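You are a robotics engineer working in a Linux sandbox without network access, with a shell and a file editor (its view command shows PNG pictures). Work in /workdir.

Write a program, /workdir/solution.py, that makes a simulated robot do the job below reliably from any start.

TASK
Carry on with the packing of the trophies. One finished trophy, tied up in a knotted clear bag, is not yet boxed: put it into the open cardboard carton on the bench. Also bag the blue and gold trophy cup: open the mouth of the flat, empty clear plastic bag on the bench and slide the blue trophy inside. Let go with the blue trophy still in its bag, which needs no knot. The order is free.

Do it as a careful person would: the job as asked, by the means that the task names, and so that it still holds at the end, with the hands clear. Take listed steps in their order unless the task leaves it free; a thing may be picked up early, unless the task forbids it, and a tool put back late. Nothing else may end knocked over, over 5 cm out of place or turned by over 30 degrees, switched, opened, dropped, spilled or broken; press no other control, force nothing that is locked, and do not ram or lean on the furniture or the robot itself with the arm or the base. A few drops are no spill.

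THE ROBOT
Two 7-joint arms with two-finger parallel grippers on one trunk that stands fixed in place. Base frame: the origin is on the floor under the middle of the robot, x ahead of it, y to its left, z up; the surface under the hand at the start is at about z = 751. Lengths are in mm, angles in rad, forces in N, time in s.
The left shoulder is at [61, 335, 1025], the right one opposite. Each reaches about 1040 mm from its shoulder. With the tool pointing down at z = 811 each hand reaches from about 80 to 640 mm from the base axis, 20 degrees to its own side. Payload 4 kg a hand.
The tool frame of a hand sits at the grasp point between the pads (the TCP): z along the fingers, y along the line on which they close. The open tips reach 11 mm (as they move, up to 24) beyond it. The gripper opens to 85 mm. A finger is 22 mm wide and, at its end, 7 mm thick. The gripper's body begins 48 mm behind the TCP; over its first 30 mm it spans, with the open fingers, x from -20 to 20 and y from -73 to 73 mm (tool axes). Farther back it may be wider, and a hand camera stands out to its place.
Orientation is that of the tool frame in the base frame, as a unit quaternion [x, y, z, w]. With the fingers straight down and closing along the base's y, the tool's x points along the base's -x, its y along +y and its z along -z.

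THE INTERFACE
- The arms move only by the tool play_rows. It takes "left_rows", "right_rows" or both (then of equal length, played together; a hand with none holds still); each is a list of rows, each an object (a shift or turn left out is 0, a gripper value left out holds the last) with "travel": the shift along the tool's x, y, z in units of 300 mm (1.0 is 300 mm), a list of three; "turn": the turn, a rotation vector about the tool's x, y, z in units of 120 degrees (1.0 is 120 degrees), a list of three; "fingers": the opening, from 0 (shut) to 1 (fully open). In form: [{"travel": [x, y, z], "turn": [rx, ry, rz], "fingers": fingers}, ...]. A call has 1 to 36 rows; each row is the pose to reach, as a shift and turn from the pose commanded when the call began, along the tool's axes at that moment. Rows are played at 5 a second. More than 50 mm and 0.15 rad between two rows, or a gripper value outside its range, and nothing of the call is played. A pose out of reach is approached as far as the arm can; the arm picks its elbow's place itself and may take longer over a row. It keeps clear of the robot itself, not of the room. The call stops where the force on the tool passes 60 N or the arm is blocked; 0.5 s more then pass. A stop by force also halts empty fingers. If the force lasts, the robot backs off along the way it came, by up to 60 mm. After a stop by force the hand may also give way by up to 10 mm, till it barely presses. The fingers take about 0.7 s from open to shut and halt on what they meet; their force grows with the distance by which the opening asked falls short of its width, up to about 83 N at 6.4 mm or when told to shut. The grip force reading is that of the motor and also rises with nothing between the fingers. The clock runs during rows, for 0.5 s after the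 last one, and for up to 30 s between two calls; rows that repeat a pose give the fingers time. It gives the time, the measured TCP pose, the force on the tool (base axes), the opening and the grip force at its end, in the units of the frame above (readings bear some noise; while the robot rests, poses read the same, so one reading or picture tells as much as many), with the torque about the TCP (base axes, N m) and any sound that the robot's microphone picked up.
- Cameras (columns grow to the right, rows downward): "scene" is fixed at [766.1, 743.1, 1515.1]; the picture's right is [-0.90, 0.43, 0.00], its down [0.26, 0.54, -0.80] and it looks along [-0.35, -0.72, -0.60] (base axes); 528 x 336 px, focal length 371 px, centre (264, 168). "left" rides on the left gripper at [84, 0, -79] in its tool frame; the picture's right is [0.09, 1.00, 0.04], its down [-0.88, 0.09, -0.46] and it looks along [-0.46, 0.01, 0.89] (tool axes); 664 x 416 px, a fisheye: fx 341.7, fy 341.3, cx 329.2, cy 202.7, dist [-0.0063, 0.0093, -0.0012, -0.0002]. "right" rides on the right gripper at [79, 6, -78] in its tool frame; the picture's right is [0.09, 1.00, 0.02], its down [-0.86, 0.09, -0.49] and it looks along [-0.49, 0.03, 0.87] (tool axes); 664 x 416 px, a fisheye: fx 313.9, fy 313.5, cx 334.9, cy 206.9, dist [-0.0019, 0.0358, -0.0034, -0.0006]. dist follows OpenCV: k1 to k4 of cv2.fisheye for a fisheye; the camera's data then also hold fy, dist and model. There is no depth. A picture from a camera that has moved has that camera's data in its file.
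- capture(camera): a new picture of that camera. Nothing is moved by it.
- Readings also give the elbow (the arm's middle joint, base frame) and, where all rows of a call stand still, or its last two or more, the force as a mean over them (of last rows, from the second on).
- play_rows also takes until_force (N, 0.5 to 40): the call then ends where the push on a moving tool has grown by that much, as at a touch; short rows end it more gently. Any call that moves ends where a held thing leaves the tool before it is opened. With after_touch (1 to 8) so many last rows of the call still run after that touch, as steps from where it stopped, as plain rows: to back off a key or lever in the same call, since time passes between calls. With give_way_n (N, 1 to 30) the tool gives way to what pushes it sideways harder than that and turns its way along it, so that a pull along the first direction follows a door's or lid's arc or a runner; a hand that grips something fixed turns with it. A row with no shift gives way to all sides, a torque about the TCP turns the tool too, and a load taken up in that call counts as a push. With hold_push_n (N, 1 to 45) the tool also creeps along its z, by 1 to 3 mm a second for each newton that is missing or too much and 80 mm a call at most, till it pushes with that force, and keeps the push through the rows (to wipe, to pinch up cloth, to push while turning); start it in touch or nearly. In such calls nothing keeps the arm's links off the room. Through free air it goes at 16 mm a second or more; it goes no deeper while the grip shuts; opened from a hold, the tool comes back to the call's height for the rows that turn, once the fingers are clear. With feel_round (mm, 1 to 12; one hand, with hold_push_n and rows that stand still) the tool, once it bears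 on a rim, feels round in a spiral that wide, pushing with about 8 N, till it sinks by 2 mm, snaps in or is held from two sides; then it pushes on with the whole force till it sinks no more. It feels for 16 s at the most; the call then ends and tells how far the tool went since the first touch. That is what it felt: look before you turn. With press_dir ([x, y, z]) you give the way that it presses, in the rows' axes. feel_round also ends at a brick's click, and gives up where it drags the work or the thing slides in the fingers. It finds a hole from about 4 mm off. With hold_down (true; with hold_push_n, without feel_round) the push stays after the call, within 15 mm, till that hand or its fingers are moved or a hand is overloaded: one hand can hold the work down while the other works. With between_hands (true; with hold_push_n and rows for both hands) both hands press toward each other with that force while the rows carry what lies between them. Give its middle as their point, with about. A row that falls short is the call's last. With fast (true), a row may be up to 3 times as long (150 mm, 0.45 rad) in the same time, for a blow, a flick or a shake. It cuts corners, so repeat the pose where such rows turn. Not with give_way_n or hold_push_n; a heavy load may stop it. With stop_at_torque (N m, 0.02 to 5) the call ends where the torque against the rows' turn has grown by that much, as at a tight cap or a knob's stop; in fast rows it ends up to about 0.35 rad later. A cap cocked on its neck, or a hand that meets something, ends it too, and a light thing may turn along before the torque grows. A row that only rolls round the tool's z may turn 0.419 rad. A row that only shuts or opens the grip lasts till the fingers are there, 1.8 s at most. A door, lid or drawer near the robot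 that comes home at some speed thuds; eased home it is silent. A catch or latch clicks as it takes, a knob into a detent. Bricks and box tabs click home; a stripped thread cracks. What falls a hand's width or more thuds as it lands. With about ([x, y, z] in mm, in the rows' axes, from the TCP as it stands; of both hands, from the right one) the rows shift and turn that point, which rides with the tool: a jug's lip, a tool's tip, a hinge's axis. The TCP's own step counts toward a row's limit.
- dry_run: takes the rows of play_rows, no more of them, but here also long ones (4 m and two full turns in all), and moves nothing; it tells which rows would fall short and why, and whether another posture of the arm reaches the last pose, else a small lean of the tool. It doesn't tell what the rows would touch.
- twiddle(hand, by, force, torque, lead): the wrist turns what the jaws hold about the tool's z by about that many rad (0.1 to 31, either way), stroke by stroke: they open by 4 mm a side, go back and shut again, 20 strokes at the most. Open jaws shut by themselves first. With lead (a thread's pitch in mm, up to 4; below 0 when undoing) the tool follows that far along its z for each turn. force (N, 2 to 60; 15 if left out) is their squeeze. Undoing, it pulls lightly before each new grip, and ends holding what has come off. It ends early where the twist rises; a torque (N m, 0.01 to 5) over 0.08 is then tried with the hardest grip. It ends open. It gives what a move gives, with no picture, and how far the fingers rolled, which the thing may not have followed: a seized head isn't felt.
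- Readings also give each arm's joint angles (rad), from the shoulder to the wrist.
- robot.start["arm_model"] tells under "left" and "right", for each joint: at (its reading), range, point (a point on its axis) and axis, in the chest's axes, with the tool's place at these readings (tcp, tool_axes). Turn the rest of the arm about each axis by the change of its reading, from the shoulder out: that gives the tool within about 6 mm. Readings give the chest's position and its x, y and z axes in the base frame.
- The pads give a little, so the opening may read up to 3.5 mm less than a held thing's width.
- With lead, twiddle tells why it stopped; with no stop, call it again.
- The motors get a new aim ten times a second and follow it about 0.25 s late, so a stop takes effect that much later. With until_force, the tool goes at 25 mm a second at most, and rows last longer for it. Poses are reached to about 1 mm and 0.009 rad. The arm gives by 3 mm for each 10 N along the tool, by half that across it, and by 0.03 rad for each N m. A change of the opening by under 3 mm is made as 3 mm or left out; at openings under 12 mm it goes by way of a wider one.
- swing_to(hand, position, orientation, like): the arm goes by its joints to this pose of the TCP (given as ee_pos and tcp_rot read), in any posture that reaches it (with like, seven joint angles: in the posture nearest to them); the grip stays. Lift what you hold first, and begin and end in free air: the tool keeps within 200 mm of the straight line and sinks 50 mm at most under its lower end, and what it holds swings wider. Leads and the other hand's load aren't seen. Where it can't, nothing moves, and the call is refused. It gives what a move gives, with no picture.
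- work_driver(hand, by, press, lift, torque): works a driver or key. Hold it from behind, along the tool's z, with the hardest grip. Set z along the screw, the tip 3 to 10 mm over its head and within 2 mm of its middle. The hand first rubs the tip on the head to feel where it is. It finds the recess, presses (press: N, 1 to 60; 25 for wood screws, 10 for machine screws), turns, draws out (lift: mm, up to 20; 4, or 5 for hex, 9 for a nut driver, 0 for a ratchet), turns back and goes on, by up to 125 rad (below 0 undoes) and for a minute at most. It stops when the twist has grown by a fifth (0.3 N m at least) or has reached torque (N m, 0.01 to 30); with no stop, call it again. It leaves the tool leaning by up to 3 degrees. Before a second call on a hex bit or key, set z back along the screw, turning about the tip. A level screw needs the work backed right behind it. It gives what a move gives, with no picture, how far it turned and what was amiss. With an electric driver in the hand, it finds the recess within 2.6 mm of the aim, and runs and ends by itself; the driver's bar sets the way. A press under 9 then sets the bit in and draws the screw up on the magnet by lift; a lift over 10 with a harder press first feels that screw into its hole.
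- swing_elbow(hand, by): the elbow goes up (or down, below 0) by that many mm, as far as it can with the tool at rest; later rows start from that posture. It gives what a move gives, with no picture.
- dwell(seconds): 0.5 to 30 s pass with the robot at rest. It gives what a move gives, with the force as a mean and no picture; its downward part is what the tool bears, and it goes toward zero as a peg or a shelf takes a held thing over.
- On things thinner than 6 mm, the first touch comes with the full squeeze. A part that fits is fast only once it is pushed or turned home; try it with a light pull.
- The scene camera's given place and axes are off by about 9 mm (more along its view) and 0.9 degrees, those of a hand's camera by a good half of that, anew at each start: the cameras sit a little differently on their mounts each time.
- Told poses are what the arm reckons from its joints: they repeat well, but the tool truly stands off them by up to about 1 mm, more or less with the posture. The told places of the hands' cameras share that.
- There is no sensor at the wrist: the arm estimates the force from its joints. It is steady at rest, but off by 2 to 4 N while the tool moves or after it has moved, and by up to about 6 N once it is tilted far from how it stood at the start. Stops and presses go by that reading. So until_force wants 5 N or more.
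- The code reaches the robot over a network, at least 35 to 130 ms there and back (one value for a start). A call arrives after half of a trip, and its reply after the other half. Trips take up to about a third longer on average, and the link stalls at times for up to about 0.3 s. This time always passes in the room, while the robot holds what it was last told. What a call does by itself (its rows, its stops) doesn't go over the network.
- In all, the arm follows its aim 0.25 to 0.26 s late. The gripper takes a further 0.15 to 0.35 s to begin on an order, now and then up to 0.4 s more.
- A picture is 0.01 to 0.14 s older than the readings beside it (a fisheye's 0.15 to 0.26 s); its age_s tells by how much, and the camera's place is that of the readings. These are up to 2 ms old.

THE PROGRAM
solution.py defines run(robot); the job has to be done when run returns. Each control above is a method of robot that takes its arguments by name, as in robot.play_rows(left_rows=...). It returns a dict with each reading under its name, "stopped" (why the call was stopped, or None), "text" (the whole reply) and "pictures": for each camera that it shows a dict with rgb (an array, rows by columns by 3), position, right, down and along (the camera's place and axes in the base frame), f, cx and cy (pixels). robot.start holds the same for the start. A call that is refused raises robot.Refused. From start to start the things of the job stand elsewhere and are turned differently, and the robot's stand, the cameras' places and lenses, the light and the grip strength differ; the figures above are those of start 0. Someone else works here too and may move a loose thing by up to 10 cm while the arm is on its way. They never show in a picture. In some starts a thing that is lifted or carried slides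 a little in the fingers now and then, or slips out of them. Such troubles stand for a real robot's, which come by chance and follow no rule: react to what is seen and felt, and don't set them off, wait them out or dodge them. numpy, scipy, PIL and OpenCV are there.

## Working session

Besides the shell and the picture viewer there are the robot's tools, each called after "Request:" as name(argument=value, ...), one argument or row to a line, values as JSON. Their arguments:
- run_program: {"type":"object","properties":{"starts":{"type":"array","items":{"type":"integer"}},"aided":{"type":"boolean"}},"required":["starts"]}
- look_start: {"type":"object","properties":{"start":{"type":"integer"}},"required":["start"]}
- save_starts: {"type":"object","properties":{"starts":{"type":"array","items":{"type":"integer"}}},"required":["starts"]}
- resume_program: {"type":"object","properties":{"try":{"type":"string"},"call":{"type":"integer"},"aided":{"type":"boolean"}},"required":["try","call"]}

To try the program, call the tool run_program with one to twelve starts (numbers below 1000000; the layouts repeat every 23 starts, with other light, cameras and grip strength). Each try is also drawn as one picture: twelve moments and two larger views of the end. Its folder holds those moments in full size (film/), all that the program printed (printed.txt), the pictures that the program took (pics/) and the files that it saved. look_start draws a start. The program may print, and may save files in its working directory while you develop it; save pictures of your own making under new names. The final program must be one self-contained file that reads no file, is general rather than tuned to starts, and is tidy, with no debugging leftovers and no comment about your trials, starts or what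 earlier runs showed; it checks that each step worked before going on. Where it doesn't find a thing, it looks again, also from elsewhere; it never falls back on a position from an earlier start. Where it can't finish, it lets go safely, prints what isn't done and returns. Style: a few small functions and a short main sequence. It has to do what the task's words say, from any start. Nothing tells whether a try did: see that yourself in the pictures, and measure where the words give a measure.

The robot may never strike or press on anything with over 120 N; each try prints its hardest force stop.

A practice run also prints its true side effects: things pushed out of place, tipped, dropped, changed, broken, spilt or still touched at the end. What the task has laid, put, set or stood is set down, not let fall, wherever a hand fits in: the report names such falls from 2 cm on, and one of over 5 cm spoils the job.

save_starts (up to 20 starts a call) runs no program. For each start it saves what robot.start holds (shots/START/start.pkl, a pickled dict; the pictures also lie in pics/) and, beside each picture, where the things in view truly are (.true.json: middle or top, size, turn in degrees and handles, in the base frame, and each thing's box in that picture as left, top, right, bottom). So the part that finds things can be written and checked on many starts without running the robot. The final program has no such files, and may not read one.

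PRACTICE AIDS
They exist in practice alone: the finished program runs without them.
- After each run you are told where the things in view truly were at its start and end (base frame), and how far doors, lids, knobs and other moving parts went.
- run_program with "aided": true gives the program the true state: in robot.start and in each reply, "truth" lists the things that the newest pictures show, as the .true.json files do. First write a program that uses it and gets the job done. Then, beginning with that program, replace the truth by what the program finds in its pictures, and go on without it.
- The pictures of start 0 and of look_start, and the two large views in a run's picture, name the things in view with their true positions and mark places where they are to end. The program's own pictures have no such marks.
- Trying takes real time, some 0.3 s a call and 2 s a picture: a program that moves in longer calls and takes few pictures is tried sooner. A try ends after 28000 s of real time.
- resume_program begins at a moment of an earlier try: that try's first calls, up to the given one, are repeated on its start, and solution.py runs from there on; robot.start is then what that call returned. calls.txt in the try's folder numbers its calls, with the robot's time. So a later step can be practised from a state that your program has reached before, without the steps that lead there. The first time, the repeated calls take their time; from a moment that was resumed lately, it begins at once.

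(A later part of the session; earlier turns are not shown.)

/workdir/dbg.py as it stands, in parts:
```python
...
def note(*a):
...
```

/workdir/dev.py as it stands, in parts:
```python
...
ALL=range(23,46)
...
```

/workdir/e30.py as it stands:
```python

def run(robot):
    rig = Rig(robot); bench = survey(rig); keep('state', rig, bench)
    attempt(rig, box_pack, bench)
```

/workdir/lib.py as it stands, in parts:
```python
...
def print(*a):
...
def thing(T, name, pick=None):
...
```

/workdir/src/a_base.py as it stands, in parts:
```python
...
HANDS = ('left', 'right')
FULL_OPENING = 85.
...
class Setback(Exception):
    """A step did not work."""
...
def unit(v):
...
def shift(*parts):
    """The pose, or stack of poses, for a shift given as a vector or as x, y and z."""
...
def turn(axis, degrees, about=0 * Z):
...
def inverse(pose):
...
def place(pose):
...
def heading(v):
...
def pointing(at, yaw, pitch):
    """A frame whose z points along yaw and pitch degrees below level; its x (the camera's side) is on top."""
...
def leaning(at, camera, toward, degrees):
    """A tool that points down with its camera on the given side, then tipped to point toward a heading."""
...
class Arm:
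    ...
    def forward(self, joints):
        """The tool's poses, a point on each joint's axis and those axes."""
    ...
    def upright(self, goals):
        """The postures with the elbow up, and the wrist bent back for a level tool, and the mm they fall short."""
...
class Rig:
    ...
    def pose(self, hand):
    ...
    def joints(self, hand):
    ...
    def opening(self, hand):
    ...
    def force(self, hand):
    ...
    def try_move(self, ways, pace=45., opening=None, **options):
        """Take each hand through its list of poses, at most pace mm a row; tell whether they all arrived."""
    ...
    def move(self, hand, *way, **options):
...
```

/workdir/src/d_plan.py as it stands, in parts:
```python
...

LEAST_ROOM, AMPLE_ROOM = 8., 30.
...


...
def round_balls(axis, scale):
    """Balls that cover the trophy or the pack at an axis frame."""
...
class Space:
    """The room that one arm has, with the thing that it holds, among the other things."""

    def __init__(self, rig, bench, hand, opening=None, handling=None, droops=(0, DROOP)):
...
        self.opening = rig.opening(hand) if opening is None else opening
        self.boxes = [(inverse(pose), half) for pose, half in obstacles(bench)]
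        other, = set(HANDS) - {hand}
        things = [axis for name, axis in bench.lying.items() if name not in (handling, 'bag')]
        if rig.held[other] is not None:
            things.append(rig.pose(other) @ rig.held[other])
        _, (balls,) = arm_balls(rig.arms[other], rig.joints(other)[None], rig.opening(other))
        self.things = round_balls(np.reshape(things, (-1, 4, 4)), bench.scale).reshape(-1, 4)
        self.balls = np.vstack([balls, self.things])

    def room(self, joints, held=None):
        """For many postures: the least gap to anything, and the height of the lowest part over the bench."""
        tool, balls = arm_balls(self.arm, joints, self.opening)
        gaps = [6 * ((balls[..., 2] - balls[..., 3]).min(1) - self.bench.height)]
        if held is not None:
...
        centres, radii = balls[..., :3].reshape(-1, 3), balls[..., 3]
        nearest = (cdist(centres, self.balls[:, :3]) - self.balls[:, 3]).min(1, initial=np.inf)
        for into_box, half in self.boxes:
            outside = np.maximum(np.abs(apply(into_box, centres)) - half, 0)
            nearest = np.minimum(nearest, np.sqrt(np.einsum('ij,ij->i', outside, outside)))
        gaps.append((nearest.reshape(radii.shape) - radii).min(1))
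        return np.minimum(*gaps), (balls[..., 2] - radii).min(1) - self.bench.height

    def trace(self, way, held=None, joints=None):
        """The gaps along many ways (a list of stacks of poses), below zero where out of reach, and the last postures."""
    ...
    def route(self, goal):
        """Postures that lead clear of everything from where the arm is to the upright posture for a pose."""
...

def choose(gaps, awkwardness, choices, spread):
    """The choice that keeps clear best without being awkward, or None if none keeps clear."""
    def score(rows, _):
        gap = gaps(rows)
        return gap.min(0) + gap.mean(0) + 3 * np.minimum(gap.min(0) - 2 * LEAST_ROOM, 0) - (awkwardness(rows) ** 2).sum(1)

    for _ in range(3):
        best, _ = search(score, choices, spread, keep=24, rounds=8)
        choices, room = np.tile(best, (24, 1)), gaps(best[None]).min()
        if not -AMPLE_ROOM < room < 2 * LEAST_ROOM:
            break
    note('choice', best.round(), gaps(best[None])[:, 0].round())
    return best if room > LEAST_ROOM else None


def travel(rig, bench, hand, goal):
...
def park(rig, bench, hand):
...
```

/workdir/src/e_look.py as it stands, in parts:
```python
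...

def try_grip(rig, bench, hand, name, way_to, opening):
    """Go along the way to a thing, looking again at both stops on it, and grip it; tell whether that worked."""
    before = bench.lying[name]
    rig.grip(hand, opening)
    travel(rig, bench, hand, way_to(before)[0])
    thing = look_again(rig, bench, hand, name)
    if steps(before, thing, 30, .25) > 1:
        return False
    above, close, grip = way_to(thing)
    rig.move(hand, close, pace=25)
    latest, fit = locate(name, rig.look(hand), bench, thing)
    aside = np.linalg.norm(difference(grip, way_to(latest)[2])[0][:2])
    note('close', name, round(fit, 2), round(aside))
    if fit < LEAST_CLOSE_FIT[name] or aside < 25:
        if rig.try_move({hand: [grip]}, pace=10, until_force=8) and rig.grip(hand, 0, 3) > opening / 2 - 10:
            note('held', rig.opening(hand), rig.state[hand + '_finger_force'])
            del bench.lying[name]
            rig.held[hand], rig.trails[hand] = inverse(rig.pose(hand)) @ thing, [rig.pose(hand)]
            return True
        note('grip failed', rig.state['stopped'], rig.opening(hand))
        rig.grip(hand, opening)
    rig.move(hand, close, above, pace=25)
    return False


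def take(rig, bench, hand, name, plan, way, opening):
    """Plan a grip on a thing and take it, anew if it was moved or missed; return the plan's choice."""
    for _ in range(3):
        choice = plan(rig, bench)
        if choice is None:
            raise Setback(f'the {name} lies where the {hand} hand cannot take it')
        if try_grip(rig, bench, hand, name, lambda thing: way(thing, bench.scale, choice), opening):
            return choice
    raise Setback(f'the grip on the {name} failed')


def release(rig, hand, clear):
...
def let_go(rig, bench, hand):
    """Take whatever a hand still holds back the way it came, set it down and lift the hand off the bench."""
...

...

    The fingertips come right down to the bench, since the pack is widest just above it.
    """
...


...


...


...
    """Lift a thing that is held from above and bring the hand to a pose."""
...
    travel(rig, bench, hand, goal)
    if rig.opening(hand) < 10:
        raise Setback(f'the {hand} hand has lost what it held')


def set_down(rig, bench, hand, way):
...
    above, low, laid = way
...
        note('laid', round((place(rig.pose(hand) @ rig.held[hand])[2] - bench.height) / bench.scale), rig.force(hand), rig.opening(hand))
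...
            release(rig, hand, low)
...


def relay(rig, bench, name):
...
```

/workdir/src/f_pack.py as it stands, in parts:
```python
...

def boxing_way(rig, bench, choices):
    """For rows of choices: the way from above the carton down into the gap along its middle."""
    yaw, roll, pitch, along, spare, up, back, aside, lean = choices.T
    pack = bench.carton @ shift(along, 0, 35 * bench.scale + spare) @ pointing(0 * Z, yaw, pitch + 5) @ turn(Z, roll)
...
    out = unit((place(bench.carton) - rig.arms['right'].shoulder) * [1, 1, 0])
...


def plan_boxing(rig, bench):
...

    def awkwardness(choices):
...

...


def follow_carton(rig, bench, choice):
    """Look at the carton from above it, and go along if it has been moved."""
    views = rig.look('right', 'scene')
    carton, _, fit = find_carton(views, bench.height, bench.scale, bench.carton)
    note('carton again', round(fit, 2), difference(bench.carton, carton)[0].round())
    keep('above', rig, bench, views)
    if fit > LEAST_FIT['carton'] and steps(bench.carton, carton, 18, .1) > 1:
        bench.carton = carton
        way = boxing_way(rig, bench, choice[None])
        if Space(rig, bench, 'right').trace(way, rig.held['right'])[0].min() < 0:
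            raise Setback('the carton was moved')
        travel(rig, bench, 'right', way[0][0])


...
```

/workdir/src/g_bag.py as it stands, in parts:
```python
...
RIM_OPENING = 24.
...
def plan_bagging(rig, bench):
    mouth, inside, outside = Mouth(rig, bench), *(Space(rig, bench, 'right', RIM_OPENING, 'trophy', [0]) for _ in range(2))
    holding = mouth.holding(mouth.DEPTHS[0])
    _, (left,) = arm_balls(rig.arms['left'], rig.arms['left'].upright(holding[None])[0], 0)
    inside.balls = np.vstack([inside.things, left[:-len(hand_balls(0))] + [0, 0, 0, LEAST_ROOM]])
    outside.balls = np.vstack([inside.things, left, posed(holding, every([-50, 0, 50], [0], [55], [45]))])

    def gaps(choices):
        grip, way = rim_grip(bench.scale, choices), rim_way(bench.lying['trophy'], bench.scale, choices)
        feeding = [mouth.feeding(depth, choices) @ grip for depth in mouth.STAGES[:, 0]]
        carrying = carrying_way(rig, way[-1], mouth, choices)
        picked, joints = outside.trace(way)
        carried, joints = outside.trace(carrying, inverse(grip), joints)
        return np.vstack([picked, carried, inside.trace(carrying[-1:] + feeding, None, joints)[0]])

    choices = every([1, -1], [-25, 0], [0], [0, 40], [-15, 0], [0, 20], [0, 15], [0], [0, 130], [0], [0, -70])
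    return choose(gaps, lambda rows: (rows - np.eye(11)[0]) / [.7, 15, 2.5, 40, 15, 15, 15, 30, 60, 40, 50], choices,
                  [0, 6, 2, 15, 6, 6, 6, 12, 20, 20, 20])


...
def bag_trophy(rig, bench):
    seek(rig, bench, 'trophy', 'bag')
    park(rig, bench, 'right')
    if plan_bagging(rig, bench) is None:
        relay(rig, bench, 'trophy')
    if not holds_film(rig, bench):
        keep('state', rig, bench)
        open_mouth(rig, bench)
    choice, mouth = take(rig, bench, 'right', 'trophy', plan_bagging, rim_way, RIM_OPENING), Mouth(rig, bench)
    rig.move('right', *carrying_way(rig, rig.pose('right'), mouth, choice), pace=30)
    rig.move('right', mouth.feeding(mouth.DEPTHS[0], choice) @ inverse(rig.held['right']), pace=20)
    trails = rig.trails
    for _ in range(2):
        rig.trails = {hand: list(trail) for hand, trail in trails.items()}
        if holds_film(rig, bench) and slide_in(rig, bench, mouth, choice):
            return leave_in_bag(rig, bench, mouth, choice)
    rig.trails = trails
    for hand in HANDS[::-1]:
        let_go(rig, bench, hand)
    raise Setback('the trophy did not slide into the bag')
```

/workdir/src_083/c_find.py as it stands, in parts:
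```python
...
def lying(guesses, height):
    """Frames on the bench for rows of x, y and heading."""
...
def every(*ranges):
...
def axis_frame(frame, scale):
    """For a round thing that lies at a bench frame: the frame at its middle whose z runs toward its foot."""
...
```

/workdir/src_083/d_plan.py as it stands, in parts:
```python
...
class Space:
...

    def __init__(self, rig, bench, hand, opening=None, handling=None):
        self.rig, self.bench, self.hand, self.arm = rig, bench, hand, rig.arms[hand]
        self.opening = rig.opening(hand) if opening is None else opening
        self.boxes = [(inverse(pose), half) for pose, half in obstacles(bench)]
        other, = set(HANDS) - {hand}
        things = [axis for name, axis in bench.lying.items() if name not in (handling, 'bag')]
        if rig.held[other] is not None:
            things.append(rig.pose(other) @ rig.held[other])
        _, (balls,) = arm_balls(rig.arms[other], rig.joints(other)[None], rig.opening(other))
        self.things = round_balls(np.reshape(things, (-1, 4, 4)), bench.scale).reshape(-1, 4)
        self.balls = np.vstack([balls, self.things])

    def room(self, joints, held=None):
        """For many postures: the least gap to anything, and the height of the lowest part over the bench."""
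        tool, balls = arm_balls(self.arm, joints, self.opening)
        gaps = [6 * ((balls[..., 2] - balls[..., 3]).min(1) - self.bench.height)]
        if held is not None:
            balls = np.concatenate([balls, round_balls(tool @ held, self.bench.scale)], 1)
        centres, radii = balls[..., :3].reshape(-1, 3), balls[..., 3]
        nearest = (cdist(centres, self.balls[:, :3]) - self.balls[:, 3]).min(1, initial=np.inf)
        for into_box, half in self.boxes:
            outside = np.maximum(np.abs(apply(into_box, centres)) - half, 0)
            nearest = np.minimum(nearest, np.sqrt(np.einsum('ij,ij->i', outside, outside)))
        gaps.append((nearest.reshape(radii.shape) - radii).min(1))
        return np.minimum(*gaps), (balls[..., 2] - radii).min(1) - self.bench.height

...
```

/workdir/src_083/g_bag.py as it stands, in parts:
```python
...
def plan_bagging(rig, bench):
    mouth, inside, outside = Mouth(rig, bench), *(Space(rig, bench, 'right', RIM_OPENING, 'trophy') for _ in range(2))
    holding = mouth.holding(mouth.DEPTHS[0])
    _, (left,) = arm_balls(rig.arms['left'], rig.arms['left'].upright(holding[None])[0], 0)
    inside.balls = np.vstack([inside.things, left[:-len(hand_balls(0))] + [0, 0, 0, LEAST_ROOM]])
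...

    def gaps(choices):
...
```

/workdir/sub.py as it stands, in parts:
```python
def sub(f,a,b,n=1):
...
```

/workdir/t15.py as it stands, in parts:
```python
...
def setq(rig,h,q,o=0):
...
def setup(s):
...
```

Request:
run_program(
  starts=[104,106,44,96],
  aided=true,
)

```text
start 104: the program ran to its end; ended at 192 s after 118 calls; force stops 0; side effects: stock cup lies mostly off the cloth; picture: runs/087_start104/film.png
truly, at the start (base frame, mm): knotted trophy pack middle [321.0, 344.0, 764.0], turned 13.0 degrees; packing carton middle [789.0, -457.0, 810.0], turned 5.0 degrees; trophy cup middle [396.0, -156.0, 772.0], turned 97.0 degrees; clear plastic bag middle [638.0, 126.0, 743.0]; packing carton left flap middle [610.0, -471.0, 937.0], turned to 125.0 degrees (shut 0.0, open 125.0)
truly, at the end (base frame, mm): knotted trophy pack middle [323.0, 347.0, 764.0], turned 14.0 degrees; packing carton middle [789.0, -457.0, 810.0], turned 5.0 degrees; trophy cup middle [396.0, -156.0, 772.0], turned 97.0 degrees; clear plastic bag middle [638.0, 126.0, 743.0]; trophy cup middle [514.0, 391.0, 772.0], turned -74.0 degrees; trophy lid middle [478.0, 589.0, 756.0], turned 16.0 degrees; packing carton left flap middle [610.0, -471.0, 937.0], turned to 125.0 degrees (shut 0.0, open 125.0); trophy lid middle [553.0, 610.0, 756.0], turned 16.0 degrees; lid tray middle [505.0, 637.0, 752.0], turned 16.0 degrees; trophy lid middle [457.0, 663.0, 756.0], turned 16.0 degrees
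truly, parts that move: packing carton left flap turns from 0 (shut) to 125 (open) degrees: 125 at the start, 125 to 125 on the way, 125 at the end
0 0 0 | 49.6 86 20 6 | 49.6 85 49.6 86
-6 0 3 | 51.5 90 23 7 | 51.5 85 51.5 85
0 12 0 | 48.6 90 23 8 | 48.6 86 48.6 86
-6 12 3 | 49.9 87 27 8 | 48.6 90 48.0 94
stop 33.299701654280625 47.7
0 24 0 | 48.0 92 23 4 | 48.0 85 48.0 85
-6 24 3 | 46.4 87 28 10 | 0.0 87 0.0 87
0 36 0 | 46.1 93 23 4 | 42.9 86 42.9 86
stop 27.799701654280625 42.9
-6 36 3 | 46.7 77 25 5 | 46.7 86 46.7 86

start 106: the program ran to its end; ended at 185 s after 116 calls; force stops 0; side effects: stock cup lies mostly off the cloth; picture: runs/087_start106/film.png
truly, at the start (base frame, mm): knotted trophy pack middle [333.0, 361.0, 881.0], turned 18.0 degrees; packing carton middle [903.0, -524.0, 934.0], turned -78.0 degrees; trophy cup middle [362.0, -211.0, 890.0], turned 92.0 degrees; clear plastic bag middle [664.0, 95.0, 857.0]
truly, at the end (base frame, mm): knotted trophy pack middle [334.0, 363.0, 881.0], turned 19.0 degrees; packing carton middle [903.0, -524.0, 934.0], turned -78.0 degrees; trophy cup middle [362.0, -211.0, 890.0], turned 92.0 degrees; clear plastic bag middle [664.0, 95.0, 857.0]; trophy cup middle [543.0, 408.0, 890.0], turned -78.0 degrees; packing carton near flap middle [690.0, -570.0, 1071.0], turned to 140.3 degrees (shut 0.0, open 140.0); trophy lid middle [538.0, 648.0, 872.0], turned -29.0 degrees; trophy lid middle [461.0, 692.0, 872.0], turned -29.0 degrees
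truly, parts that move: packing carton near flap turns from 0 (shut) to 140 (open) degrees: 140.3 at the start, 140.3 to 140.3 on the way, 140.3 at the end
0 0 0 | 58.4 68 22 9 | 58.4 86 58.4 87
-6 0 3 | 60.5 73 25 8 | 60.5 86 60.5 86
0 12 0 | 57.1 76 24 8 | 57.1 86 57.1 86
-6 12 3 | 58.8 77 25 6 | 58.8 86 58.8 86
0 24 0 | 54.4 76 23 6 | 54.0 96 50.8 97
-6 24 3 | 54.8 77 29 14 | 49.6 91 0.0 86
0 36 0 | 54.0 78 23 8 | 54.0 86 54.0 86
-6 36 3 | 54.8 79 25 5 | 54.8 85 54.8 85

start 44: the program ran to its end; ended at 190 s after 99 calls; force stops 0; side effects: stock cup lies mostly off the cloth; picture: runs/087_start44/film.png
truly, at the start (base frame, mm): knotted trophy pack middle [366.0, 342.0, 892.0], turned 24.0 degrees; packing carton middle [797.0, -477.0, 946.0], turned 110.0 degrees; trophy cup middle [436.0, -228.0, 902.0], turned 111.0 degrees; clear plastic bag middle [708.0, 76.0, 868.0]; packing carton right flap middle [735.0, -304.0, 1107.0], turned to 104.0 degrees (shut 0.0, open 110.0)
truly, at the end (base frame, mm): knotted trophy pack middle [369.0, 270.0, 905.0], turned 100.0 degrees; packing carton middle [797.0, -477.0, 946.0], turned 110.0 degrees; trophy cup middle [436.0, -228.0, 902.0], turned 111.0 degrees; clear plastic bag middle [708.0, 76.0, 868.0]; packing carton rear flap middle [639.0, -534.0, 1114.0], turned to 96.0 degrees (shut 0.0, open 110.0); trophy cup middle [590.0, 396.0, 902.0], turned -98.0 degrees
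truly, parts that move: packing carton right flap turns from 0 (shut) to 110 (open) degrees: 104 at the start, 104 to 104 on the way, 104 at the end; packing carton rear flap turns from 0 (shut) to 110 (open) degrees: 96 at the start, 96 to 96 on the way, 96 at the end
0 0 0 | 61.2 18 20 7 | 60.1 115 60.1 115
7 0 2 | 58.0 21 23 5 | 57.3 122 57.3 122
0 12 0 | 59.6 20 22 6 | 58.8 112 58.8 112
7 12 2 | 57.5 23 24 3 | 56.8 116 56.8 116
0 24 0 | 58.4 21 22 4 | 58.0 105 58.0 105
7 24 2 | 55.2 20 26 4 | 48.9 143 0.0 85
moved away

start 96: the program ran to its end; ended at 148 s after 74 calls; force stops 0; side effects: stock cup lies mostly off the cloth; picture: runs/087_start96/film.png
truly, at the start (base frame, mm): knotted trophy pack middle [547.0, 414.0, 859.0], turned 5.0 degrees; packing carton middle [931.0, -489.0, 911.0], turned -113.0 degrees; trophy cup middle [508.0, -109.0, 869.0], turned 66.0 degrees; clear plastic bag middle [839.0, 147.0, 836.0]
truly, at the end (base frame, mm): knotted trophy pack middle [685.0, 279.0, 860.0], turned 173.0 degrees; packing carton middle [931.0, -489.0, 911.0], turned -113.0 degrees; trophy cup middle [508.0, -109.0, 869.0], turned 66.0 degrees; clear plastic bag middle [839.0, 147.0, 836.0]; trophy cup middle [771.0, 464.0, 869.0], turned -82.0 degrees; packing carton near flap middle [735.0, -407.0, 1045.0], turned to 140.1 degrees (shut 0.0, open 140.0)
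truly, parts that move: packing carton near flap turns from 0 (shut) to 140 (open) degrees: 140.1 at the start, 140.1 to 140.1 on the way, 140.1 at the end
0 0 0 | 52.8 27 20 4 | 52.5 107 52.0 119
7 0 2 | 50.8 31 22 5 | 50.0 113 49.5 129
0 12 0 | 51.2 29 22 6 | 50.8 124 49.2 125
7 12 2 | 49.2 32 24 4 | 48.5 148 0.0 85
moved away
```

```bash
cd /workdir && python - <<'E'
from sub import sub
f='src/d_plan.py'
sub(f,"LEAST_ROOM, AMPLE_ROOM = 8., 30.\n","LEAST_ROOM, AMPLE_ROOM = 8., 30.\nDROOP = 38.  # how far a thing that is held from above may swing down in weak fingers\n")
sub(f,'''opening=None, handling=None):
        self.rig, self.bench, self.hand, self.arm = rig, bench, hand, rig.arms[hand]''','''opening=None, handling=None, droops=(0, DROOP)):
        self.rig, self.bench, self.hand, self.arm, self.droops = rig, bench, hand, rig.arms[hand], droops''')
sub(f,'''            balls = np.concatenate([balls, round_balls(tool @ held, self.bench.scale)], 1)''',
'''            balls = np.hstack([balls, *(round_balls(tool @ turn(Y, -droop) @ held, self.bench.scale) for droop in self.droops)])''')
sub('src/g_bag.py',"RIM_OPENING, 'trophy') for","RIM_OPENING, 'trophy', [0]) for")
f='src/e_look.py'
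s=open(f).read()
s=s[:s.index('def top_grip')]+'''def top_grip(scale):
    """The tool's pose in a round thing's axis frame for a grip from above on its slim end.

    The fingertips come right down to the bench, since the pack is widest just above it.
    """
    return shift(19.5 - 20 * scale, 0, 60 * scale) @ turn(Y, -87) @ turn(Z, 180)


def descent(thing, scale, _=None):
    """The way down to a grip from above; it begins leaning, so that the camera sees the whole thing."""
    grip = thing @ top_grip(scale)
    return [shift(140 * Z) @ grip @ shift(18 * X) @ turn(Y, 27), shift(80 * Z) @ grip @ turn(Y, 6), grip]


def lift(rig, hand, pose):
    """The pose well above a grip, drawn a little toward the shoulder."""
    return shift(220 * Z + .2 * (rig.arms[hand].shoulder - place(pose)) * (np.linalg.norm(place(pose) - rig.arms[hand].shoulder, axis=-1, keepdims=True) > 560) * [1, 1, 0]) @ pose


def carry_over(rig, bench, hand, goal):
    """Lift a thing that is held from above and bring the hand to a pose."""
    rig.move(hand, shift(60 * Z) @ rig.pose(hand), lift(rig, hand, rig.pose(hand)), pace=20)
    travel(rig, bench, hand, goal)
    if rig.opening(hand) < 10:
        raise Setback(f'the {hand} hand has lost what it held')


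def set_down(rig, bench, hand, way):
    """Lower a held thing till it lies, levelling it if it droops, and let go."""
    above, low, laid = way
    rig.move(hand, low, pace=25, until_force=12)
    for push in 10, 25:
        rig.try_move({hand: [laid]}, pace=10, until_force=push)
        note('laid', round((place(rig.pose(hand) @ rig.held[hand])[2] - bench.height) / bench.scale), rig.force(hand), rig.opening(hand))
        if rig.pose(hand)[2, 3] < laid[2, 3] + 1.6 * push:
            release(rig, hand, low)
            return rig.move(hand, above, pace=30)
    raise Setback(f'something is in the way under the {hand} hand')


def relay(rig, bench, name):
    """Move the pack or the trophy to the free place before the bag, where the right hand can take it well."""
    aside, yaw = (70, -90) if name == 'pack' else (-60, 85)

    def laying(choices):
        frame = bench.work @ shift(-283 * bench.scale, aside + choices.T[0], 0) @ turn(Z, yaw + choices.T[1])
        laid = axis_frame(frame, bench.scale) @ top_grip(bench.scale)
        return [lift(rig, hand, laid), shift(150 * Z) @ laid, laid]

    def plan(*_):
        mover, taker = (Space(rig, bench, each, FULL_OPENING, name) for each in (hand, 'right'))

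        def gaps(choices):
            way, held = laying(choices), inverse(top_grip(bench.scale))
            return np.vstack([mover.trace(descent(bench.lying[name] + 0 * way[0], bench.scale))[0], mover.trace(way, held)[0],
                              taker.trace(descent(way[-1] @ held, bench.scale))[0]])

        return choose(gaps, lambda rows: rows / [20, 8], every([-50, 0, 50], [0]), [10, 5])

    for hand in HANDS:
        let_go(rig, bench, hand)
        park(rig, bench, hand)
    for hand in HANDS[::1 if name == 'pack' else -1]:
        if plan() is not None:
            break
    way = laying(take(rig, bench, hand, name, plan, descent, FULL_OPENING))
    laid = way[-1] @ rig.held[hand]
    carry_over(rig, bench, hand, way[0])
    set_down(rig, bench, hand, way)
    bench.lying[name] = laid
    park(rig, bench, hand)
'''
open(f,'w').write(s)
f='src/f_pack.py'
s=open(f).read()
s=s[:s.index('def boxing_way')]+'''def boxing_way(rig, bench, choices):
    """For rows of choices: the way from above the carton down into the gap along its middle."""
    yaw, roll, pitch, along, spare, up, back, aside, lean = choices.T
    pack = bench.carton @ shift(along, 0, 35 * bench.scale + spare) @ pointing(0 * Z, yaw, pitch + 5) @ turn(Z, roll)
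    laid = pack @ top_grip(bench.scale)
    out = unit((place(bench.carton) - rig.arms['right'].shoulder) * [1, 1, 0])
    offset = np.stack([365 * bench.scale + up, back, aside], -1) @ [Z, -out, np.cross(out, Z)]
    return [shift(offset) @ turn(np.cross(out, Z), lean, place(laid)) @ laid, shift(110 * Z) @ laid, laid]


def plan_boxing(rig, bench):
    space, held = Space(rig, bench, 'right', 70, 'pack'), inverse(top_grip(bench.scale))

    def awkwardness(choices):
        yaw = choices[:, 0]
        return np.column_stack([(yaw - 180 * np.round(yaw / 180)) / 4, (yaw - 180) / 90,
                                choices[:, 1:] / [15, 3, 10, 4, 25, 100, 60, 25]])

    choices = every([0, 180], range(-45, 46, 15), [0], [0], [0], [0], [0, 60, 120], [0], [0, 15, 30])
    return choose(lambda rows: space.trace(boxing_way(rig, bench, rows), held)[0], awkwardness, choices,
                  [3, 7, 2, 5, 3, 15, 20, 20, 6])


'''+s[s.index('def follow_carton'):]
open(f,'w').write(s)
E
cat > t50.py <<'E'
from t18 import *
for s in [int(a) for a in sys.argv[1:]] or ALL:
    rig,B=setup(s); B.lying=dict(bag=B.bag,trophy=B.trophy,pack=B.pack)
    setq(rig,'left',rig.arms['left'].upright(leaning([330, 520, B.height + 370], 250, 0, 0)[None])[0][0])
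    way=descent(B.pack[None],B.scale); g=way[-1]; up=lift(rig,'right',g)
    r=Space(rig,B,'right',85,'pack').trace(way+[shift(60*Z)@g,up])[0].min()
    print(s,round(B.scale,2),place(B.carton)[:2].round().astype(int),int(heading(B.carton[:,0])),int(r),end=' ')
    c=plan_boxing(rig,B)
    if c is not None:
        if r<8: up=lift(rig,'right',axis_frame(B.bag@shift(-283*B.scale,70,0)@turn(Z,-90),B.scale)[None]@top_grip(B.scale))
        setq(rig,'right',rig.arms['right'].upright(up)[0][0],55); rig.held['right']=inverse(top_grip(B.scale)); del B.lying['pack']; sp=Space(rig,B,'right')
        try:
            R=np.vstack([rig.joints('right'),sp.route(boxing_way(rig,B,c)[0])]); J=np.linspace(R[:-1],R[1:],12,axis=1).reshape(-1,7); gp,h=sp.room(J,rig.held['right']); T=sp.arm.forward(J)[0]
            print('route',len(R)-1,int(gp.min()),int(h.min()),'headup',int(np.degrees(np.arcsin(T[:,2,0])).max()),end='')
        except Setback as e: print(e,end='')
    print()
E
cat > t50.sh <<'E'
(for g in "23 24 25 26 27 28 29 30 31 32 33" "34 35 36 37 38 39 40 41 42 43 44 45"; do OMP_NUM_THREADS=1 python t50.py $g > /tmp/t50_${g:0:2}.txt 2>&1 & done; wait; cat /tmp/t50_{23,34}.txt | sed 's/  */ /g')
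E
bash t50.sh
```

```text
23 1.0 [ 707 -303] -82 30 [180 -3 1 -1 0 7 36 7 5] 19 7 11 19:carton/35 route 3 37 126 headup 10
24 1.13 [ 770 -506] -12 -416 [178 2 0 0 0 -16 27 0 26] 21 0 12 21:shelf/30 route 3 20 114 headup 47
25 1.13 [ 750 -304] -7 30 [180 1 0 -1 0 -7 25 27 23] 21 8 12 21:carton/35 route 3 30 114 headup 25
26 1.11 [ 715 -433] 90 30 [179 5 -3 -1 2 7 21 -8 28] 20 8 12 20:carton/35 route 3 48 115 headup 11
27 1.1 [ 933 -489] -112 -3920 [ -4 36 -1 5 12 -1 67 -24 15] 9 11 12 9:carton/9 route 3 47 117 headup 18
28 1.1 [ 690 -402] -4 30 [180 -1 1 -1 0 1 12 -7 11] 20 8 12 20:carton/35 route 3 31 117 headup 13
29 1.11 [ 861 -571] -40 -1038 [175 -32 2 -1 9 -25 23 -2 22] 20 10 11 20:carton/7 route 3 29 116 headup 23
30 1.13 [ 579 -649] -87 30 [180 -4 1 -1 1 1 -9 2 17] 21 8 12 21:carton/35 route 3 45 113 headup 18
31 1.13 [ 744 -276] -174 30 [ 3 -1 1 1 0 -17 -4 1 21] 21 8 12 21:carton/35 route 3 32 113 headup 31
32 0.99 [ 686 -466] 133 30 [180 12 1 -1 0 1 26 12 20] 18 7 11 18:carton/35 route 3 32 127 headup 7
33 1.14 [ 853 -438] 43 -1749 [187 12 13 -2 9 -33 124 -41 11] 13 11 12 13:carton/7 route 3 39 113 headup 34
34 1.09 [ 737 -485] 83 30 [179 10 -1 -1 0 -5 49 5 17] 20 8 12 20:carton/30 route 3 45 118 headup 15
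35 0.98 [ 790 -459] 4 30 [180 5 1 -1 0 4 57 4 6] 18 7 11 18:carton/35 route 3 36 129 headup 40
36 0.99 [ 753 -451] -131 30 [178 -21 -1 -1 1 -15 82 -40 19] 18 7 11 18:carton/35 route 3 39 127 headup 34
37 1.13 [ 905 -525] -77 30 [180 -32 0 -5 12 -2 63 -18 21] 16 8 12 16:carton/35 route 1 23 114 headup 27
38 1.13 [ 815 -635] 8 30 [184 16 6 0 4 -17 80 -23 16] 17 7 12 17:carton/35 route 3 35 111 headup 21
39 1.1 [ 716 -594] -4 30 [181 9 1 -1 0 -12 19 -7 17] 20 7 11 20:carton/35 route 3 29 117 headup 39
40 0.99 [ 713 -566] -31 30 [179 -4 0 -1 0 -4 71 18 3] 18 7 11 18:carton/35 route 3 41 127 headup 21
41 0.99 [ 625 -322] -8 30 [180 -3 1 -1 0 4 8 -6 -7] 18 7 11 18:carton/35 route 3 48 127 headup 13
42 1.13 [ 704 -476] 115 30 [-1 -1 1 1 1 -4 40 29 18] 21 8 12 21:carton/35 route 3 50 113 headup 16
43 1.01 [ 790 -499] -179 30 [ 1 0 1 1 -1 -13 11 28 17] 19 7 11 19:carton/35 route 3 28 125 headup 19
44 1.14 [ 797 -478] 110 30 [ 2 -14 -1 10 25 -7 3 48 31] 11 11 12 11:carton/9 route 3 28 113 headup 32
45 0.98 [ 727 -341] -3 30 [178 5 0 -1 0 0 39 -3 8] 18 7 11 18:carton/35 route 3 32 128 headup 33
```

```bash
cd /workdir && python - <<'E'
from sub import sub
f='src/e_look.py'
s=open(f).read()
a,b=s.index('def lift('),s.index('def carry_over')
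s=s[:a]+'''def ascent(arm, grip):
    """The way up from a grip; it leads to where the arm is neither stretched nor folded."""
    inward = (arm.shoulder - place(grip)) * [1, 1, 0]
    return [shift(60 * Z) @ grip, shift(220 * Z + (inward - 450 * unit(inward)) / 2) @ grip]


def taking_gaps(space, things):
    """The gaps on the way down to round things and up again, for a stack of axis frames."""
    way = descent(things, space.bench.scale)
    return space.trace(way + ascent(space.arm, way[-1]))[0]


def within_reach(rig, bench, hand, name):
    things = shift(0, [-15, 15], 0) @ bench.lying[name]
    return taking_gaps(Space(rig, bench, hand, FULL_OPENING, name), things).min() > LEAST_ROOM


'''+s[b:]
open(f,'w').write(s)
sub(f,"rig.move(hand, shift(60 * Z) @ rig.pose(hand), lift(rig, hand, rig.pose(hand)), pace=20)","rig.move(hand, *ascent(rig.arms[hand], rig.pose(hand)), pace=20)")
sub(f,"return [lift(rig, hand, laid), shift(150 * Z) @ laid, laid]","return [ascent(rig.arms[hand], laid)[1], shift(150 * Z) @ laid, laid]")
sub(f,'''            return np.vstack([mover.trace(descent(bench.lying[name] + 0 * way[0], bench.scale))[0], mover.trace(way, held)[0],
                              taker.trace(descent(way[-1] @ held, bench.scale))[0]])

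        return choose(gaps, lambda rows: rows / [20, 8], every([-50, 0, 50], [0]), [10, 5])''','''            return np.vstack([mover.trace(way, held)[0], taking_gaps(taker, shift(25 * Y) @ way[-1] @ held)])

        if within_reach(rig, bench, hand, name):
            return choose(gaps, lambda rows: rows / [20, 8], every([-50, 0, 50], [0]), [10, 5])''')
sub(f,"take(rig, bench, hand, name, plan, descent, FULL_OPENING))","take(rig, bench, hand, name, plan, descent, (LEAST_WIDTH[name] * bench.scale, FULL_OPENING)))")
sub(f,"def try_grip(rig, bench, hand, name, way_to, opening):","LEAST_WIDTH = {'pack': 42., 'trophy': 12.}  # in a good grip from above\n\n\ndef try_grip(rig, bench, hand, name, way_to, least, opening):")
sub(f,"> opening / 2 - 10:","> least:")
sub(f,"def take(rig, bench, hand, name, plan, way, opening):","def take(rig, bench, hand, name, plan, way, widths):")
sub(f,"way(thing, bench.scale, choice), opening):","way(thing, bench.scale, choice), *widths):")
sub('src/g_bag.py',"rim_way, RIM_OPENING), Mouth","rim_way, (2, RIM_OPENING)), Mouth")
f='src/d_plan.py'
sub(f,"def choose(gaps, awkwardness, choices, spread):","def choose(gaps, awkwardness, choices, spread, least=LEAST_ROOM):")
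sub(f,"return best if room > LEAST_ROOM else None","return best if room > least else None")
f='src/f_pack.py'
sub(f,'''    return choose(lambda rows: space.trace(boxing_way(rig, bench, rows), held)[0], awkwardness, choices,
                  [3, 7, 2, 5, 3, 15, 20, 20, 6])''','''    if within_reach(rig, bench, 'right', 'pack'):
        return choose(lambda rows: space.trace(boxing_way(rig, bench, rows), held)[0], awkwardness, choices,
                      [3, 7, 2, 5, 3, 15, 20, 20, 6], least=0)''')
sub(f,"35 * bench.scale + spare","33 * bench.scale + spare")
sub(f,"descent, FULL_OPENING)\n    carry_over(rig, bench, 'right', choice, ","descent, (LEAST_WIDTH['pack'] * bench.scale, FULL_OPENING))\n    carry_over(rig, bench, 'right', ")
E
bash lg.sh 080_start101 "feed|SHORT|STOP|bare|in hand" 90;  bash lg.sh 080_start110 "feed|SHORT|STOP|bare|in hand" 140; cat runs/080_start92/printed.txt | cut -c1-200; tail -5 runs/080_start92/log.txt | cut -c1-200; python mk.py e30.py
```

```text
== runs/080_start101
STOP call 49 play_rows row 7 (right hand): the force on the tool changed by as much as [0.;in hand [2.5 -0.5 -3 -0.4 -0.7] 0.39 foot [[-0 1 -3]];feed -25 True (1.5, [1, 0, 0]) (4.4, [1, -1, 2]);feed 35 True (1.5, [1, -1, 0]) (4.1, [-0, -0, 2]);feed 85 True (1.5, [1, 2, -0]) (4.1, [-1, -2, 1]);feed 135 True (1.5, [0, -1, 1]) (4.1, [0, -2, 0]);SHORT call 112 2 {'left': (5, [0.53, 0.73, 0.06, 1.35, -0.04, 1.05, -1.99], [11, -2, -7]),;feed 185 False (1.5, [11, -2, -7]) (4.4, [-9, 1, 9]);in hand [0.7 -0.3 3.5 0.1 -0 ] 0.38 foot [[1 -1 4]];feed -25 True (1.5, [3, 1, 0]) (4.1, [0, -1, 1]);feed 35 True (1.5, [1, 0, 1]) (4.1, [1, -2, 1]);feed 85 True (1.5, [0, -1, 1]) (4.1, [-0, -2, -0]);feed 135 True (1.5, [-0, -1, -0]) (3.6, [1, -2, 1]);feed 185 True (1.5, [1, -2, -0]) (3.6, [-2,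 -0, 3]);feed 235 True (1.5, [3, 0, -0]) (3.6, [-3, -3, 0]);bare 0;STOP call 148 play_rows row 4 (right hand): the force on the tool changed by as much as [2;end bare 0.001;
== runs/080_start110
in hand [5.3 -0.5 -3.7 -0.8 -0.6] 0.28 foot [[3 2 -4]];feed -25 True (1.3, [1, -1, -2]) (6.1, [2, -0, -3]);feed 35 True (1.3, [0, 1, -1]) (6.1, [2, -1, -1]);feed 85 True (1.3, [-0, -1, -3]) (6.1, [0, -1, -3]);feed 135 True (1.3, [0, -2, -0]) (6.1, [-0, -3, -3]);feed 185 True (1.3, [3, -3, -4]) (6.1, [-1, 1, 1]);STOP call 117 play_rows row 3 (right hand): the force on the tool changed by as much as [-1.4, -0.6, -1.4] [-1.2, -1.8, -2.3];feed 235 False (1.3, [-1, -1, -1]) (3.5, [-1, -2, -2]);STOP call 121 play_rows row 11 (left hand): the force on the tool passed its limit at 60 [1.3, -1.1, 0.8] [1.8, -3.6, -3.6];SHORT call 122 2 {'right': (24, [1.1, 0.92, -0.3, 2.22, -1.42, -1.4, 1.75], [23, -6, -18])} right joints allow a turn about the tool's z of:;STOP call 123 play_rows row 14 (left hand): the force on the tool passed its limit at 90 [-1.8, -0.4, -0.5] [-0.8, 0.7, 1.5];SHORT call 124 20 {'right': (24, [0.42, 0.2, -0.76, 2.53, -1.34, -0.74, 2.23], [2, -1, -1])} right hand out of reach, approached as far as t;STOP call 154 play_rows row 17 (left hand): the arm was blocked; the commanded pose is n [0.3, -0.3, -0.6] [-0.5, -2.1, -1];STOP call 155 play_rows row 2 (left hand): the force on the tool changed by as much as w [0.3, -0.3, -0.8] [-0.5, -2.2, -1.1];
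Setback: the right hand did not get there (stopped in row 7 (right hand): the held thing left the tool; the commanded pose is now the measured one)
Setback: the right arm was stopped (stopped (right hand): the held thing left the tool; the commanded pose is now the measured one)
Setback: the pack is not to be seen on the bench
Not done: the pack is not boxed
1260 feed 185.0 True (1.3, [2.0, -3.0, -3.0]) (3.5, [0.0, 2.0, 8.0])
1342 feed 235.0 True (1.3, [7.0, -3.0, -4.0]) (3.5, [-3.0, 0.0, 10.0])
1367 kept fed 2 at call 207
1386 bare 0.0
1490 end bare 0.021
```

Request:
run_program(
  starts=[96,44,102,104,106],
  aided=true,
)

```text
start 96: the program ran to its end; ended at 208 s after 86 calls; force stops 0; side effects: stock cup lies mostly off the cloth; picture: runs/088_start96/film.png
truly, at the start (base frame, mm): knotted trophy pack middle [547.0, 414.0, 859.0], turned 5.0 degrees; packing carton middle [931.0, -489.0, 911.0], turned -113.0 degrees; trophy cup middle [508.0, -109.0, 869.0], turned 66.0 degrees; clear plastic bag middle [839.0, 147.0, 836.0]
truly, at the end (base frame, mm): knotted trophy pack middle [943.0, -484.0, 890.0], turned -18.0 degrees; packing carton middle [931.0, -489.0, 911.0], turned -113.0 degrees; trophy cup middle [508.0, -109.0, 869.0], turned 66.0 degrees; clear plastic bag middle [839.0, 147.0, 836.0]; packing carton right flap middle [862.0, -652.0, 1065.0], turned to 104.0 degrees (shut 0.0, open 110.0); packing carton near flap middle [735.0, -407.0, 1045.0], turned to 140.2 degrees (shut 0.0, open 140.0); trophy base middle [1051.0, -514.0, 1468.0], turned -95.0 degrees; packing carton rear flap middle [1079.0, -551.0, 1072.0], turned to 96.0 degrees (shut 0.0, open 110.0); packing carton left flap middle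 [1009.0, -303.0, 1054.0], turned to 125.1 degrees (shut 0.0, open 125.0); calculator middle [1078.0, -330.0, 1453.0], turned -95.0 degrees; bagged trophy middle [848.0, -448.0, 871.0]; trophy cup middle [848.0, -443.0, 876.0], turned -136.0 degrees; bagged trophy middle [998.0, -513.0, 869.0]; trophy cup middle [998.0, -518.0, 876.0], turned -94.0 degrees
truly, parts that move: packing carton near flap turns from 0 (shut) to 140 (open) degrees: 140.1 at the start, 140.1 to 140.2 on the way, 140.2 at the end; packing carton right flap turns from 0 (shut) to 110 (open) degrees: 104 at the start, 104 to 104 on the way, 104 at the end; packing carton left flap turns from 0 (shut) to 125 (open) degrees: 125 at the start, 125 to 125.1 on the way, 125.1 at the end; packing carton rear flap turns from 0 (shut) to 110 (open) degrees: 96 at the start, 96 to 96 on the way, 96 at the end

start 44: the program ran to its end; ended at 131 s after 53 calls; force stops 0; side effects: stock cup lies mostly off the cloth; picture: runs/088_start44/film.png
truly, at the start (base frame, mm): knotted trophy pack middle [366.0, 342.0, 892.0], turned 24.0 degrees; packing carton middle [797.0, -477.0, 946.0], turned 110.0 degrees; trophy cup middle [436.0, -228.0, 902.0], turned 111.0 degrees; clear plastic bag middle [708.0, 76.0, 868.0]; packing carton right flap middle [735.0, -304.0, 1107.0], turned to 104.0 degrees (shut 0.0, open 110.0)
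truly, at the end (base frame, mm): knotted trophy pack middle [792.0, -470.0, 899.0], turned -154.0 degrees; packing carton middle [797.0, -477.0, 946.0], turned 110.0 degrees; trophy cup middle [436.0, -228.0, 902.0], turned 111.0 degrees; clear plastic bag middle [708.0, 76.0, 868.0]; packing carton right flap middle [735.0, -304.0, 1107.0], turned to 104.1 degrees (shut 0.0, open 110.0); packing carton rear flap middle [639.0, -534.0, 1114.0], turned to 96.0 degrees (shut 0.0, open 110.0); calculator middle [1011.0, -390.0, 1510.0], turned -89.0 degrees; packing carton near flap middle [1005.0, -403.0, 1085.0], turned to 140.4 degrees (shut 0.0, open 140.0); trophy base middle [1005.0, -584.0, 1526.0], turned -89.0 degrees; packing carton left flap middle [868.0, -676.0, 1095.0], turned to 125.3 degrees (shut 0.0, open 125.0); masking tape middle [997.0, -218.0, 1513.0], turned -179.0 degrees; bagged trophy middle [710.0, -511.0, 906.0]; trophy cup middle [710.0, -506.0, 909.0], turned 89.0 degrees; trophy cup middle [590.0, 396.0, 902.0], turned -98.0 degrees; bagged trophy middle [885.0, -449.0, 900.0]; trophy cup middle [892.0, -445.0, 909.0], turned 134.0 degrees
truly, parts that move: packing carton right flap turns from 0 (shut) to 110 (open) degrees: 104 at the start, 104 to 104.1 on the way, 104.1 at the end; packing carton rear flap turns from 0 (shut) to 110 (open) degrees: 96 at the start, 96 to 96 on the way, 96 at the end; packing carton left flap turns from 0 (shut) to 125 (open) degrees: 125.1 at the start, 125.1 to 125.3 on the way, 125.3 at the end; packing carton near flap turns from 0 (shut) to 140 (open) degrees: 140.2 at the start, 140.2 to 140.4 on the way, 140.4 at the end

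start 102: the program ran to its end; ended at 196 s after 85 calls; force stops 0; side effects: pack carton right flap was changed; stock cup lies mostly off the cloth; picture: runs/088_start102/film.png
truly, at the start (base frame, mm): knotted trophy pack middle [398.0, 394.0, 892.0], turned 9.0 degrees; packing carton middle [850.0, -436.0, 946.0], turned 43.0 degrees; trophy cup middle [427.0, -173.0, 902.0], turned 73.0 degrees; clear plastic bag middle [732.0, 134.0, 868.0]; packing carton rear flap middle [737.0, -314.0, 1112.0], turned to 96.0 degrees (shut 0.0, open 110.0)
truly, at the end (base frame, mm): knotted trophy pack middle [873.0, -423.0, 900.0], turned -44.0 degrees; packing carton middle [854.0, -432.0, 946.0], turned 43.0 degrees; trophy cup middle [427.0, -173.0, 902.0], turned 73.0 degrees; clear plastic bag middle [732.0, 134.0, 868.0]; packing carton rear flap middle [741.0, -309.0, 1112.0], turned to 96.0 degrees (shut 0.0, open 110.0); packing carton left flap middle [700.0, -574.0, 1093.0], turned to 125.3 degrees (shut 0.0, open 125.0); packing carton right flap middle [1006.0, -292.0, 1095.0], turned to 122.3 degrees (shut 0.0, open 110.0); packing carton near flap middle [1003.0, -594.0, 1084.0], turned to 140.5 degrees (shut 0.0, open 140.0); trophy base middle [1037.0, -517.0, 1523.0], turned -88.0 degrees; calculator middle [1041.0, -324.0, 1507.0], turned -88.0 degrees; bagged trophy middle [793.0, -372.0, 902.0]; trophy lid middle [697.0, -462.0, 913.0], turned 63.0 degrees; trophy cup middle [789.0, -365.0, 909.0], turned 63.0 degrees; bagged trophy middle [904.0, -492.0, 899.0]; trophy lid middle [812.0, -586.0, 913.0], turned 62.0 degrees; trophy cup middle [910.0, -494.0, 909.0], turned 62.0 degrees
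truly, parts that move: packing carton rear flap turns from 0 (shut) to 110 (open) degrees: 96 at the start, 96 to 96 on the way, 96 at the end; packing carton left flap turns from 0 (shut) to 125 (open) degrees: 125.1 at the start, 125.1 to 125.3 on the way, 125.3 at the end; packing carton right flap turns from 0 (shut) to 110 (open) degrees: 104 at the start, 104 to 122.3 on the way, 122.3 at the end; packing carton near flap turns from 0 (shut) to 140 (open) degrees: 140.2 at the start, 140.2 to 140.5 on the way, 140.5 at the end

start 104: the program ran to its end; ended at 127 s after 57 calls; force stops 0; side effects: stock cup lies mostly off the cloth; picture: runs/088_start104/film.png
truly, at the start (base frame, mm): knotted trophy pack middle [321.0, 344.0, 764.0], turned 13.0 degrees; packing carton middle [789.0, -457.0, 810.0], turned 5.0 degrees; trophy cup middle [396.0, -156.0, 772.0], turned 97.0 degrees; clear plastic bag middle [638.0, 126.0, 743.0]; packing carton left flap middle [610.0, -471.0, 937.0], turned to 125.0 degrees (shut 0.0, open 125.0)
truly, at the end (base frame, mm): knotted trophy pack middle [810.0, -459.0, 770.0], turned -83.0 degrees; packing carton middle [794.0, -457.0, 810.0], turned 4.0 degrees; trophy cup middle [396.0, -156.0, 772.0], turned 97.0 degrees; clear plastic bag middle [638.0, 126.0, 743.0]; packing carton left flap middle [614.0, -470.0, 937.0], turned to 125.1 degrees (shut 0.0, open 125.0); packing carton rear flap middle [783.0, -313.0, 953.0], turned to 96.0 degrees (shut 0.0, open 110.0); packing carton near flap middle [809.0, -645.0, 929.0], turned to 140.3 degrees (shut 0.0, open 140.0); trophy base middle [938.0, -415.0, 1306.0], turned -84.0 degrees; packing carton right flap middle [951.0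, -444.0, 947.0], turned to 104.0 degrees (shut 0.0, open 110.0); trophy lid middle [669.0, -386.0, 782.0], turned -16.0 degrees; trophy lid middle [687.0, -554.0, 782.0], turned 28.0 degrees; calculator middle [930.0, -249.0, 1292.0], turned -84.0 degrees; bagged trophy middle [783.0, -386.0, 768.0]; trophy cup middle [784.0, -378.0, 778.0], turned -16.0 degrees; bagged trophy middle [797.0, -529.0, 769.0]; trophy cup middle [801.0, -534.0, 778.0], turned 28.0 degrees
truly, parts that move: packing carton left flap turns from 0 (shut) to 125 (open) degrees: 125 at the start, 125 to 125.1 on the way, 125.1 at the end; packing carton rear flap turns from 0 (shut) to 110 (open) degrees: 96 at the start, 96 to 96 on the way, 96 at the end; packing carton near flap turns from 0 (shut) to 140 (open) degrees: 140.1 at the start, 140.1 to 140.3 on the way, 140.3 at the end; packing carton right flap turns from 0 (shut) to 110 (open) degrees: 104 at the start, 104 to 104 on the way, 104 at the end; stapler arm turns from 0 (shut) to 9 (open) degrees: -0 at the start, -0 to -0 on the way, -0 at the end

start 106: the program ran to its end; ended at 117 s after 52 calls; force stops 0; side effects: stock cup lies mostly off the cloth; picture: runs/088_start106/film.png
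truly, at the start (base frame, mm): knotted trophy pack middle [333.0, 361.0, 881.0], turned 18.0 degrees; packing carton middle [903.0, -524.0, 934.0], turned -78.0 degrees; trophy cup middle [362.0, -211.0, 890.0], turned 92.0 degrees; clear plastic bag middle [664.0, 95.0, 857.0]
truly, at the end (base frame, mm): knotted trophy pack middle [906.0, -531.0, 898.0], turned -170.0 degrees; packing carton middle [899.0, -525.0, 934.0], turned -77.0 degrees; trophy cup middle [362.0, -211.0, 890.0], turned 92.0 degrees; clear plastic bag middle [664.0, 95.0, 857.0]; packing carton left flap middle [854.0, -322.0, 1080.0], turned to 125.2 degrees (shut 0.0, open 125.0); packing carton rear flap middle [1061.0, -489.0, 1099.0], turned to 96.0 degrees (shut 0.0, open 110.0); packing carton near flap middle [687.0, -572.0, 1071.0], turned to 140.4 degrees (shut 0.0, open 140.0); packing carton right flap middle [939.0, -702.0, 1092.0], turned to 104.1 degrees (shut 0.0, open 110.0); masking tape middle [953.0, -190.0, 1492.0], turned 2.0 degrees; trophy lid middle [461.0, 692.0, 872.0], turned -29.0 degrees; bagged trophy middle [809.0, -543.0, 894.0]; trophy cup middle [543.0, 408.0, 890.0], turned -78.0 degrees; trophy lid middle [762.0, -418.0, 902.0], turned -55.0 degrees; trophy lid middle [955.0, -376.0, 902.0], turned -58.0 degrees; bagged trophy middle [984.0, -503.0, 891.0]; trophy cup middle [804.0, -544.0, 897.0], turned -55.0 degrees
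truly, parts that move: packing carton near flap turns from 0 (shut) to 140 (open) degrees: 140.3 at the start, 140.3 to 140.4 on the way, 140.4 at the end; packing carton left flap turns from 0 (shut) to 125 (open) degrees: 125.1 at the start, 125.1 to 125.2 on the way, 125.2 at the end; packing carton right flap turns from 0 (shut) to 110 (open) degrees: 104 at the start, 104 to 104.1 on the way, 104.1 at the end; packing carton rear flap turns from 0 (shut) to 110 (open) degrees: 96 at the start, 96 to 96 on the way, 96 at the end
```

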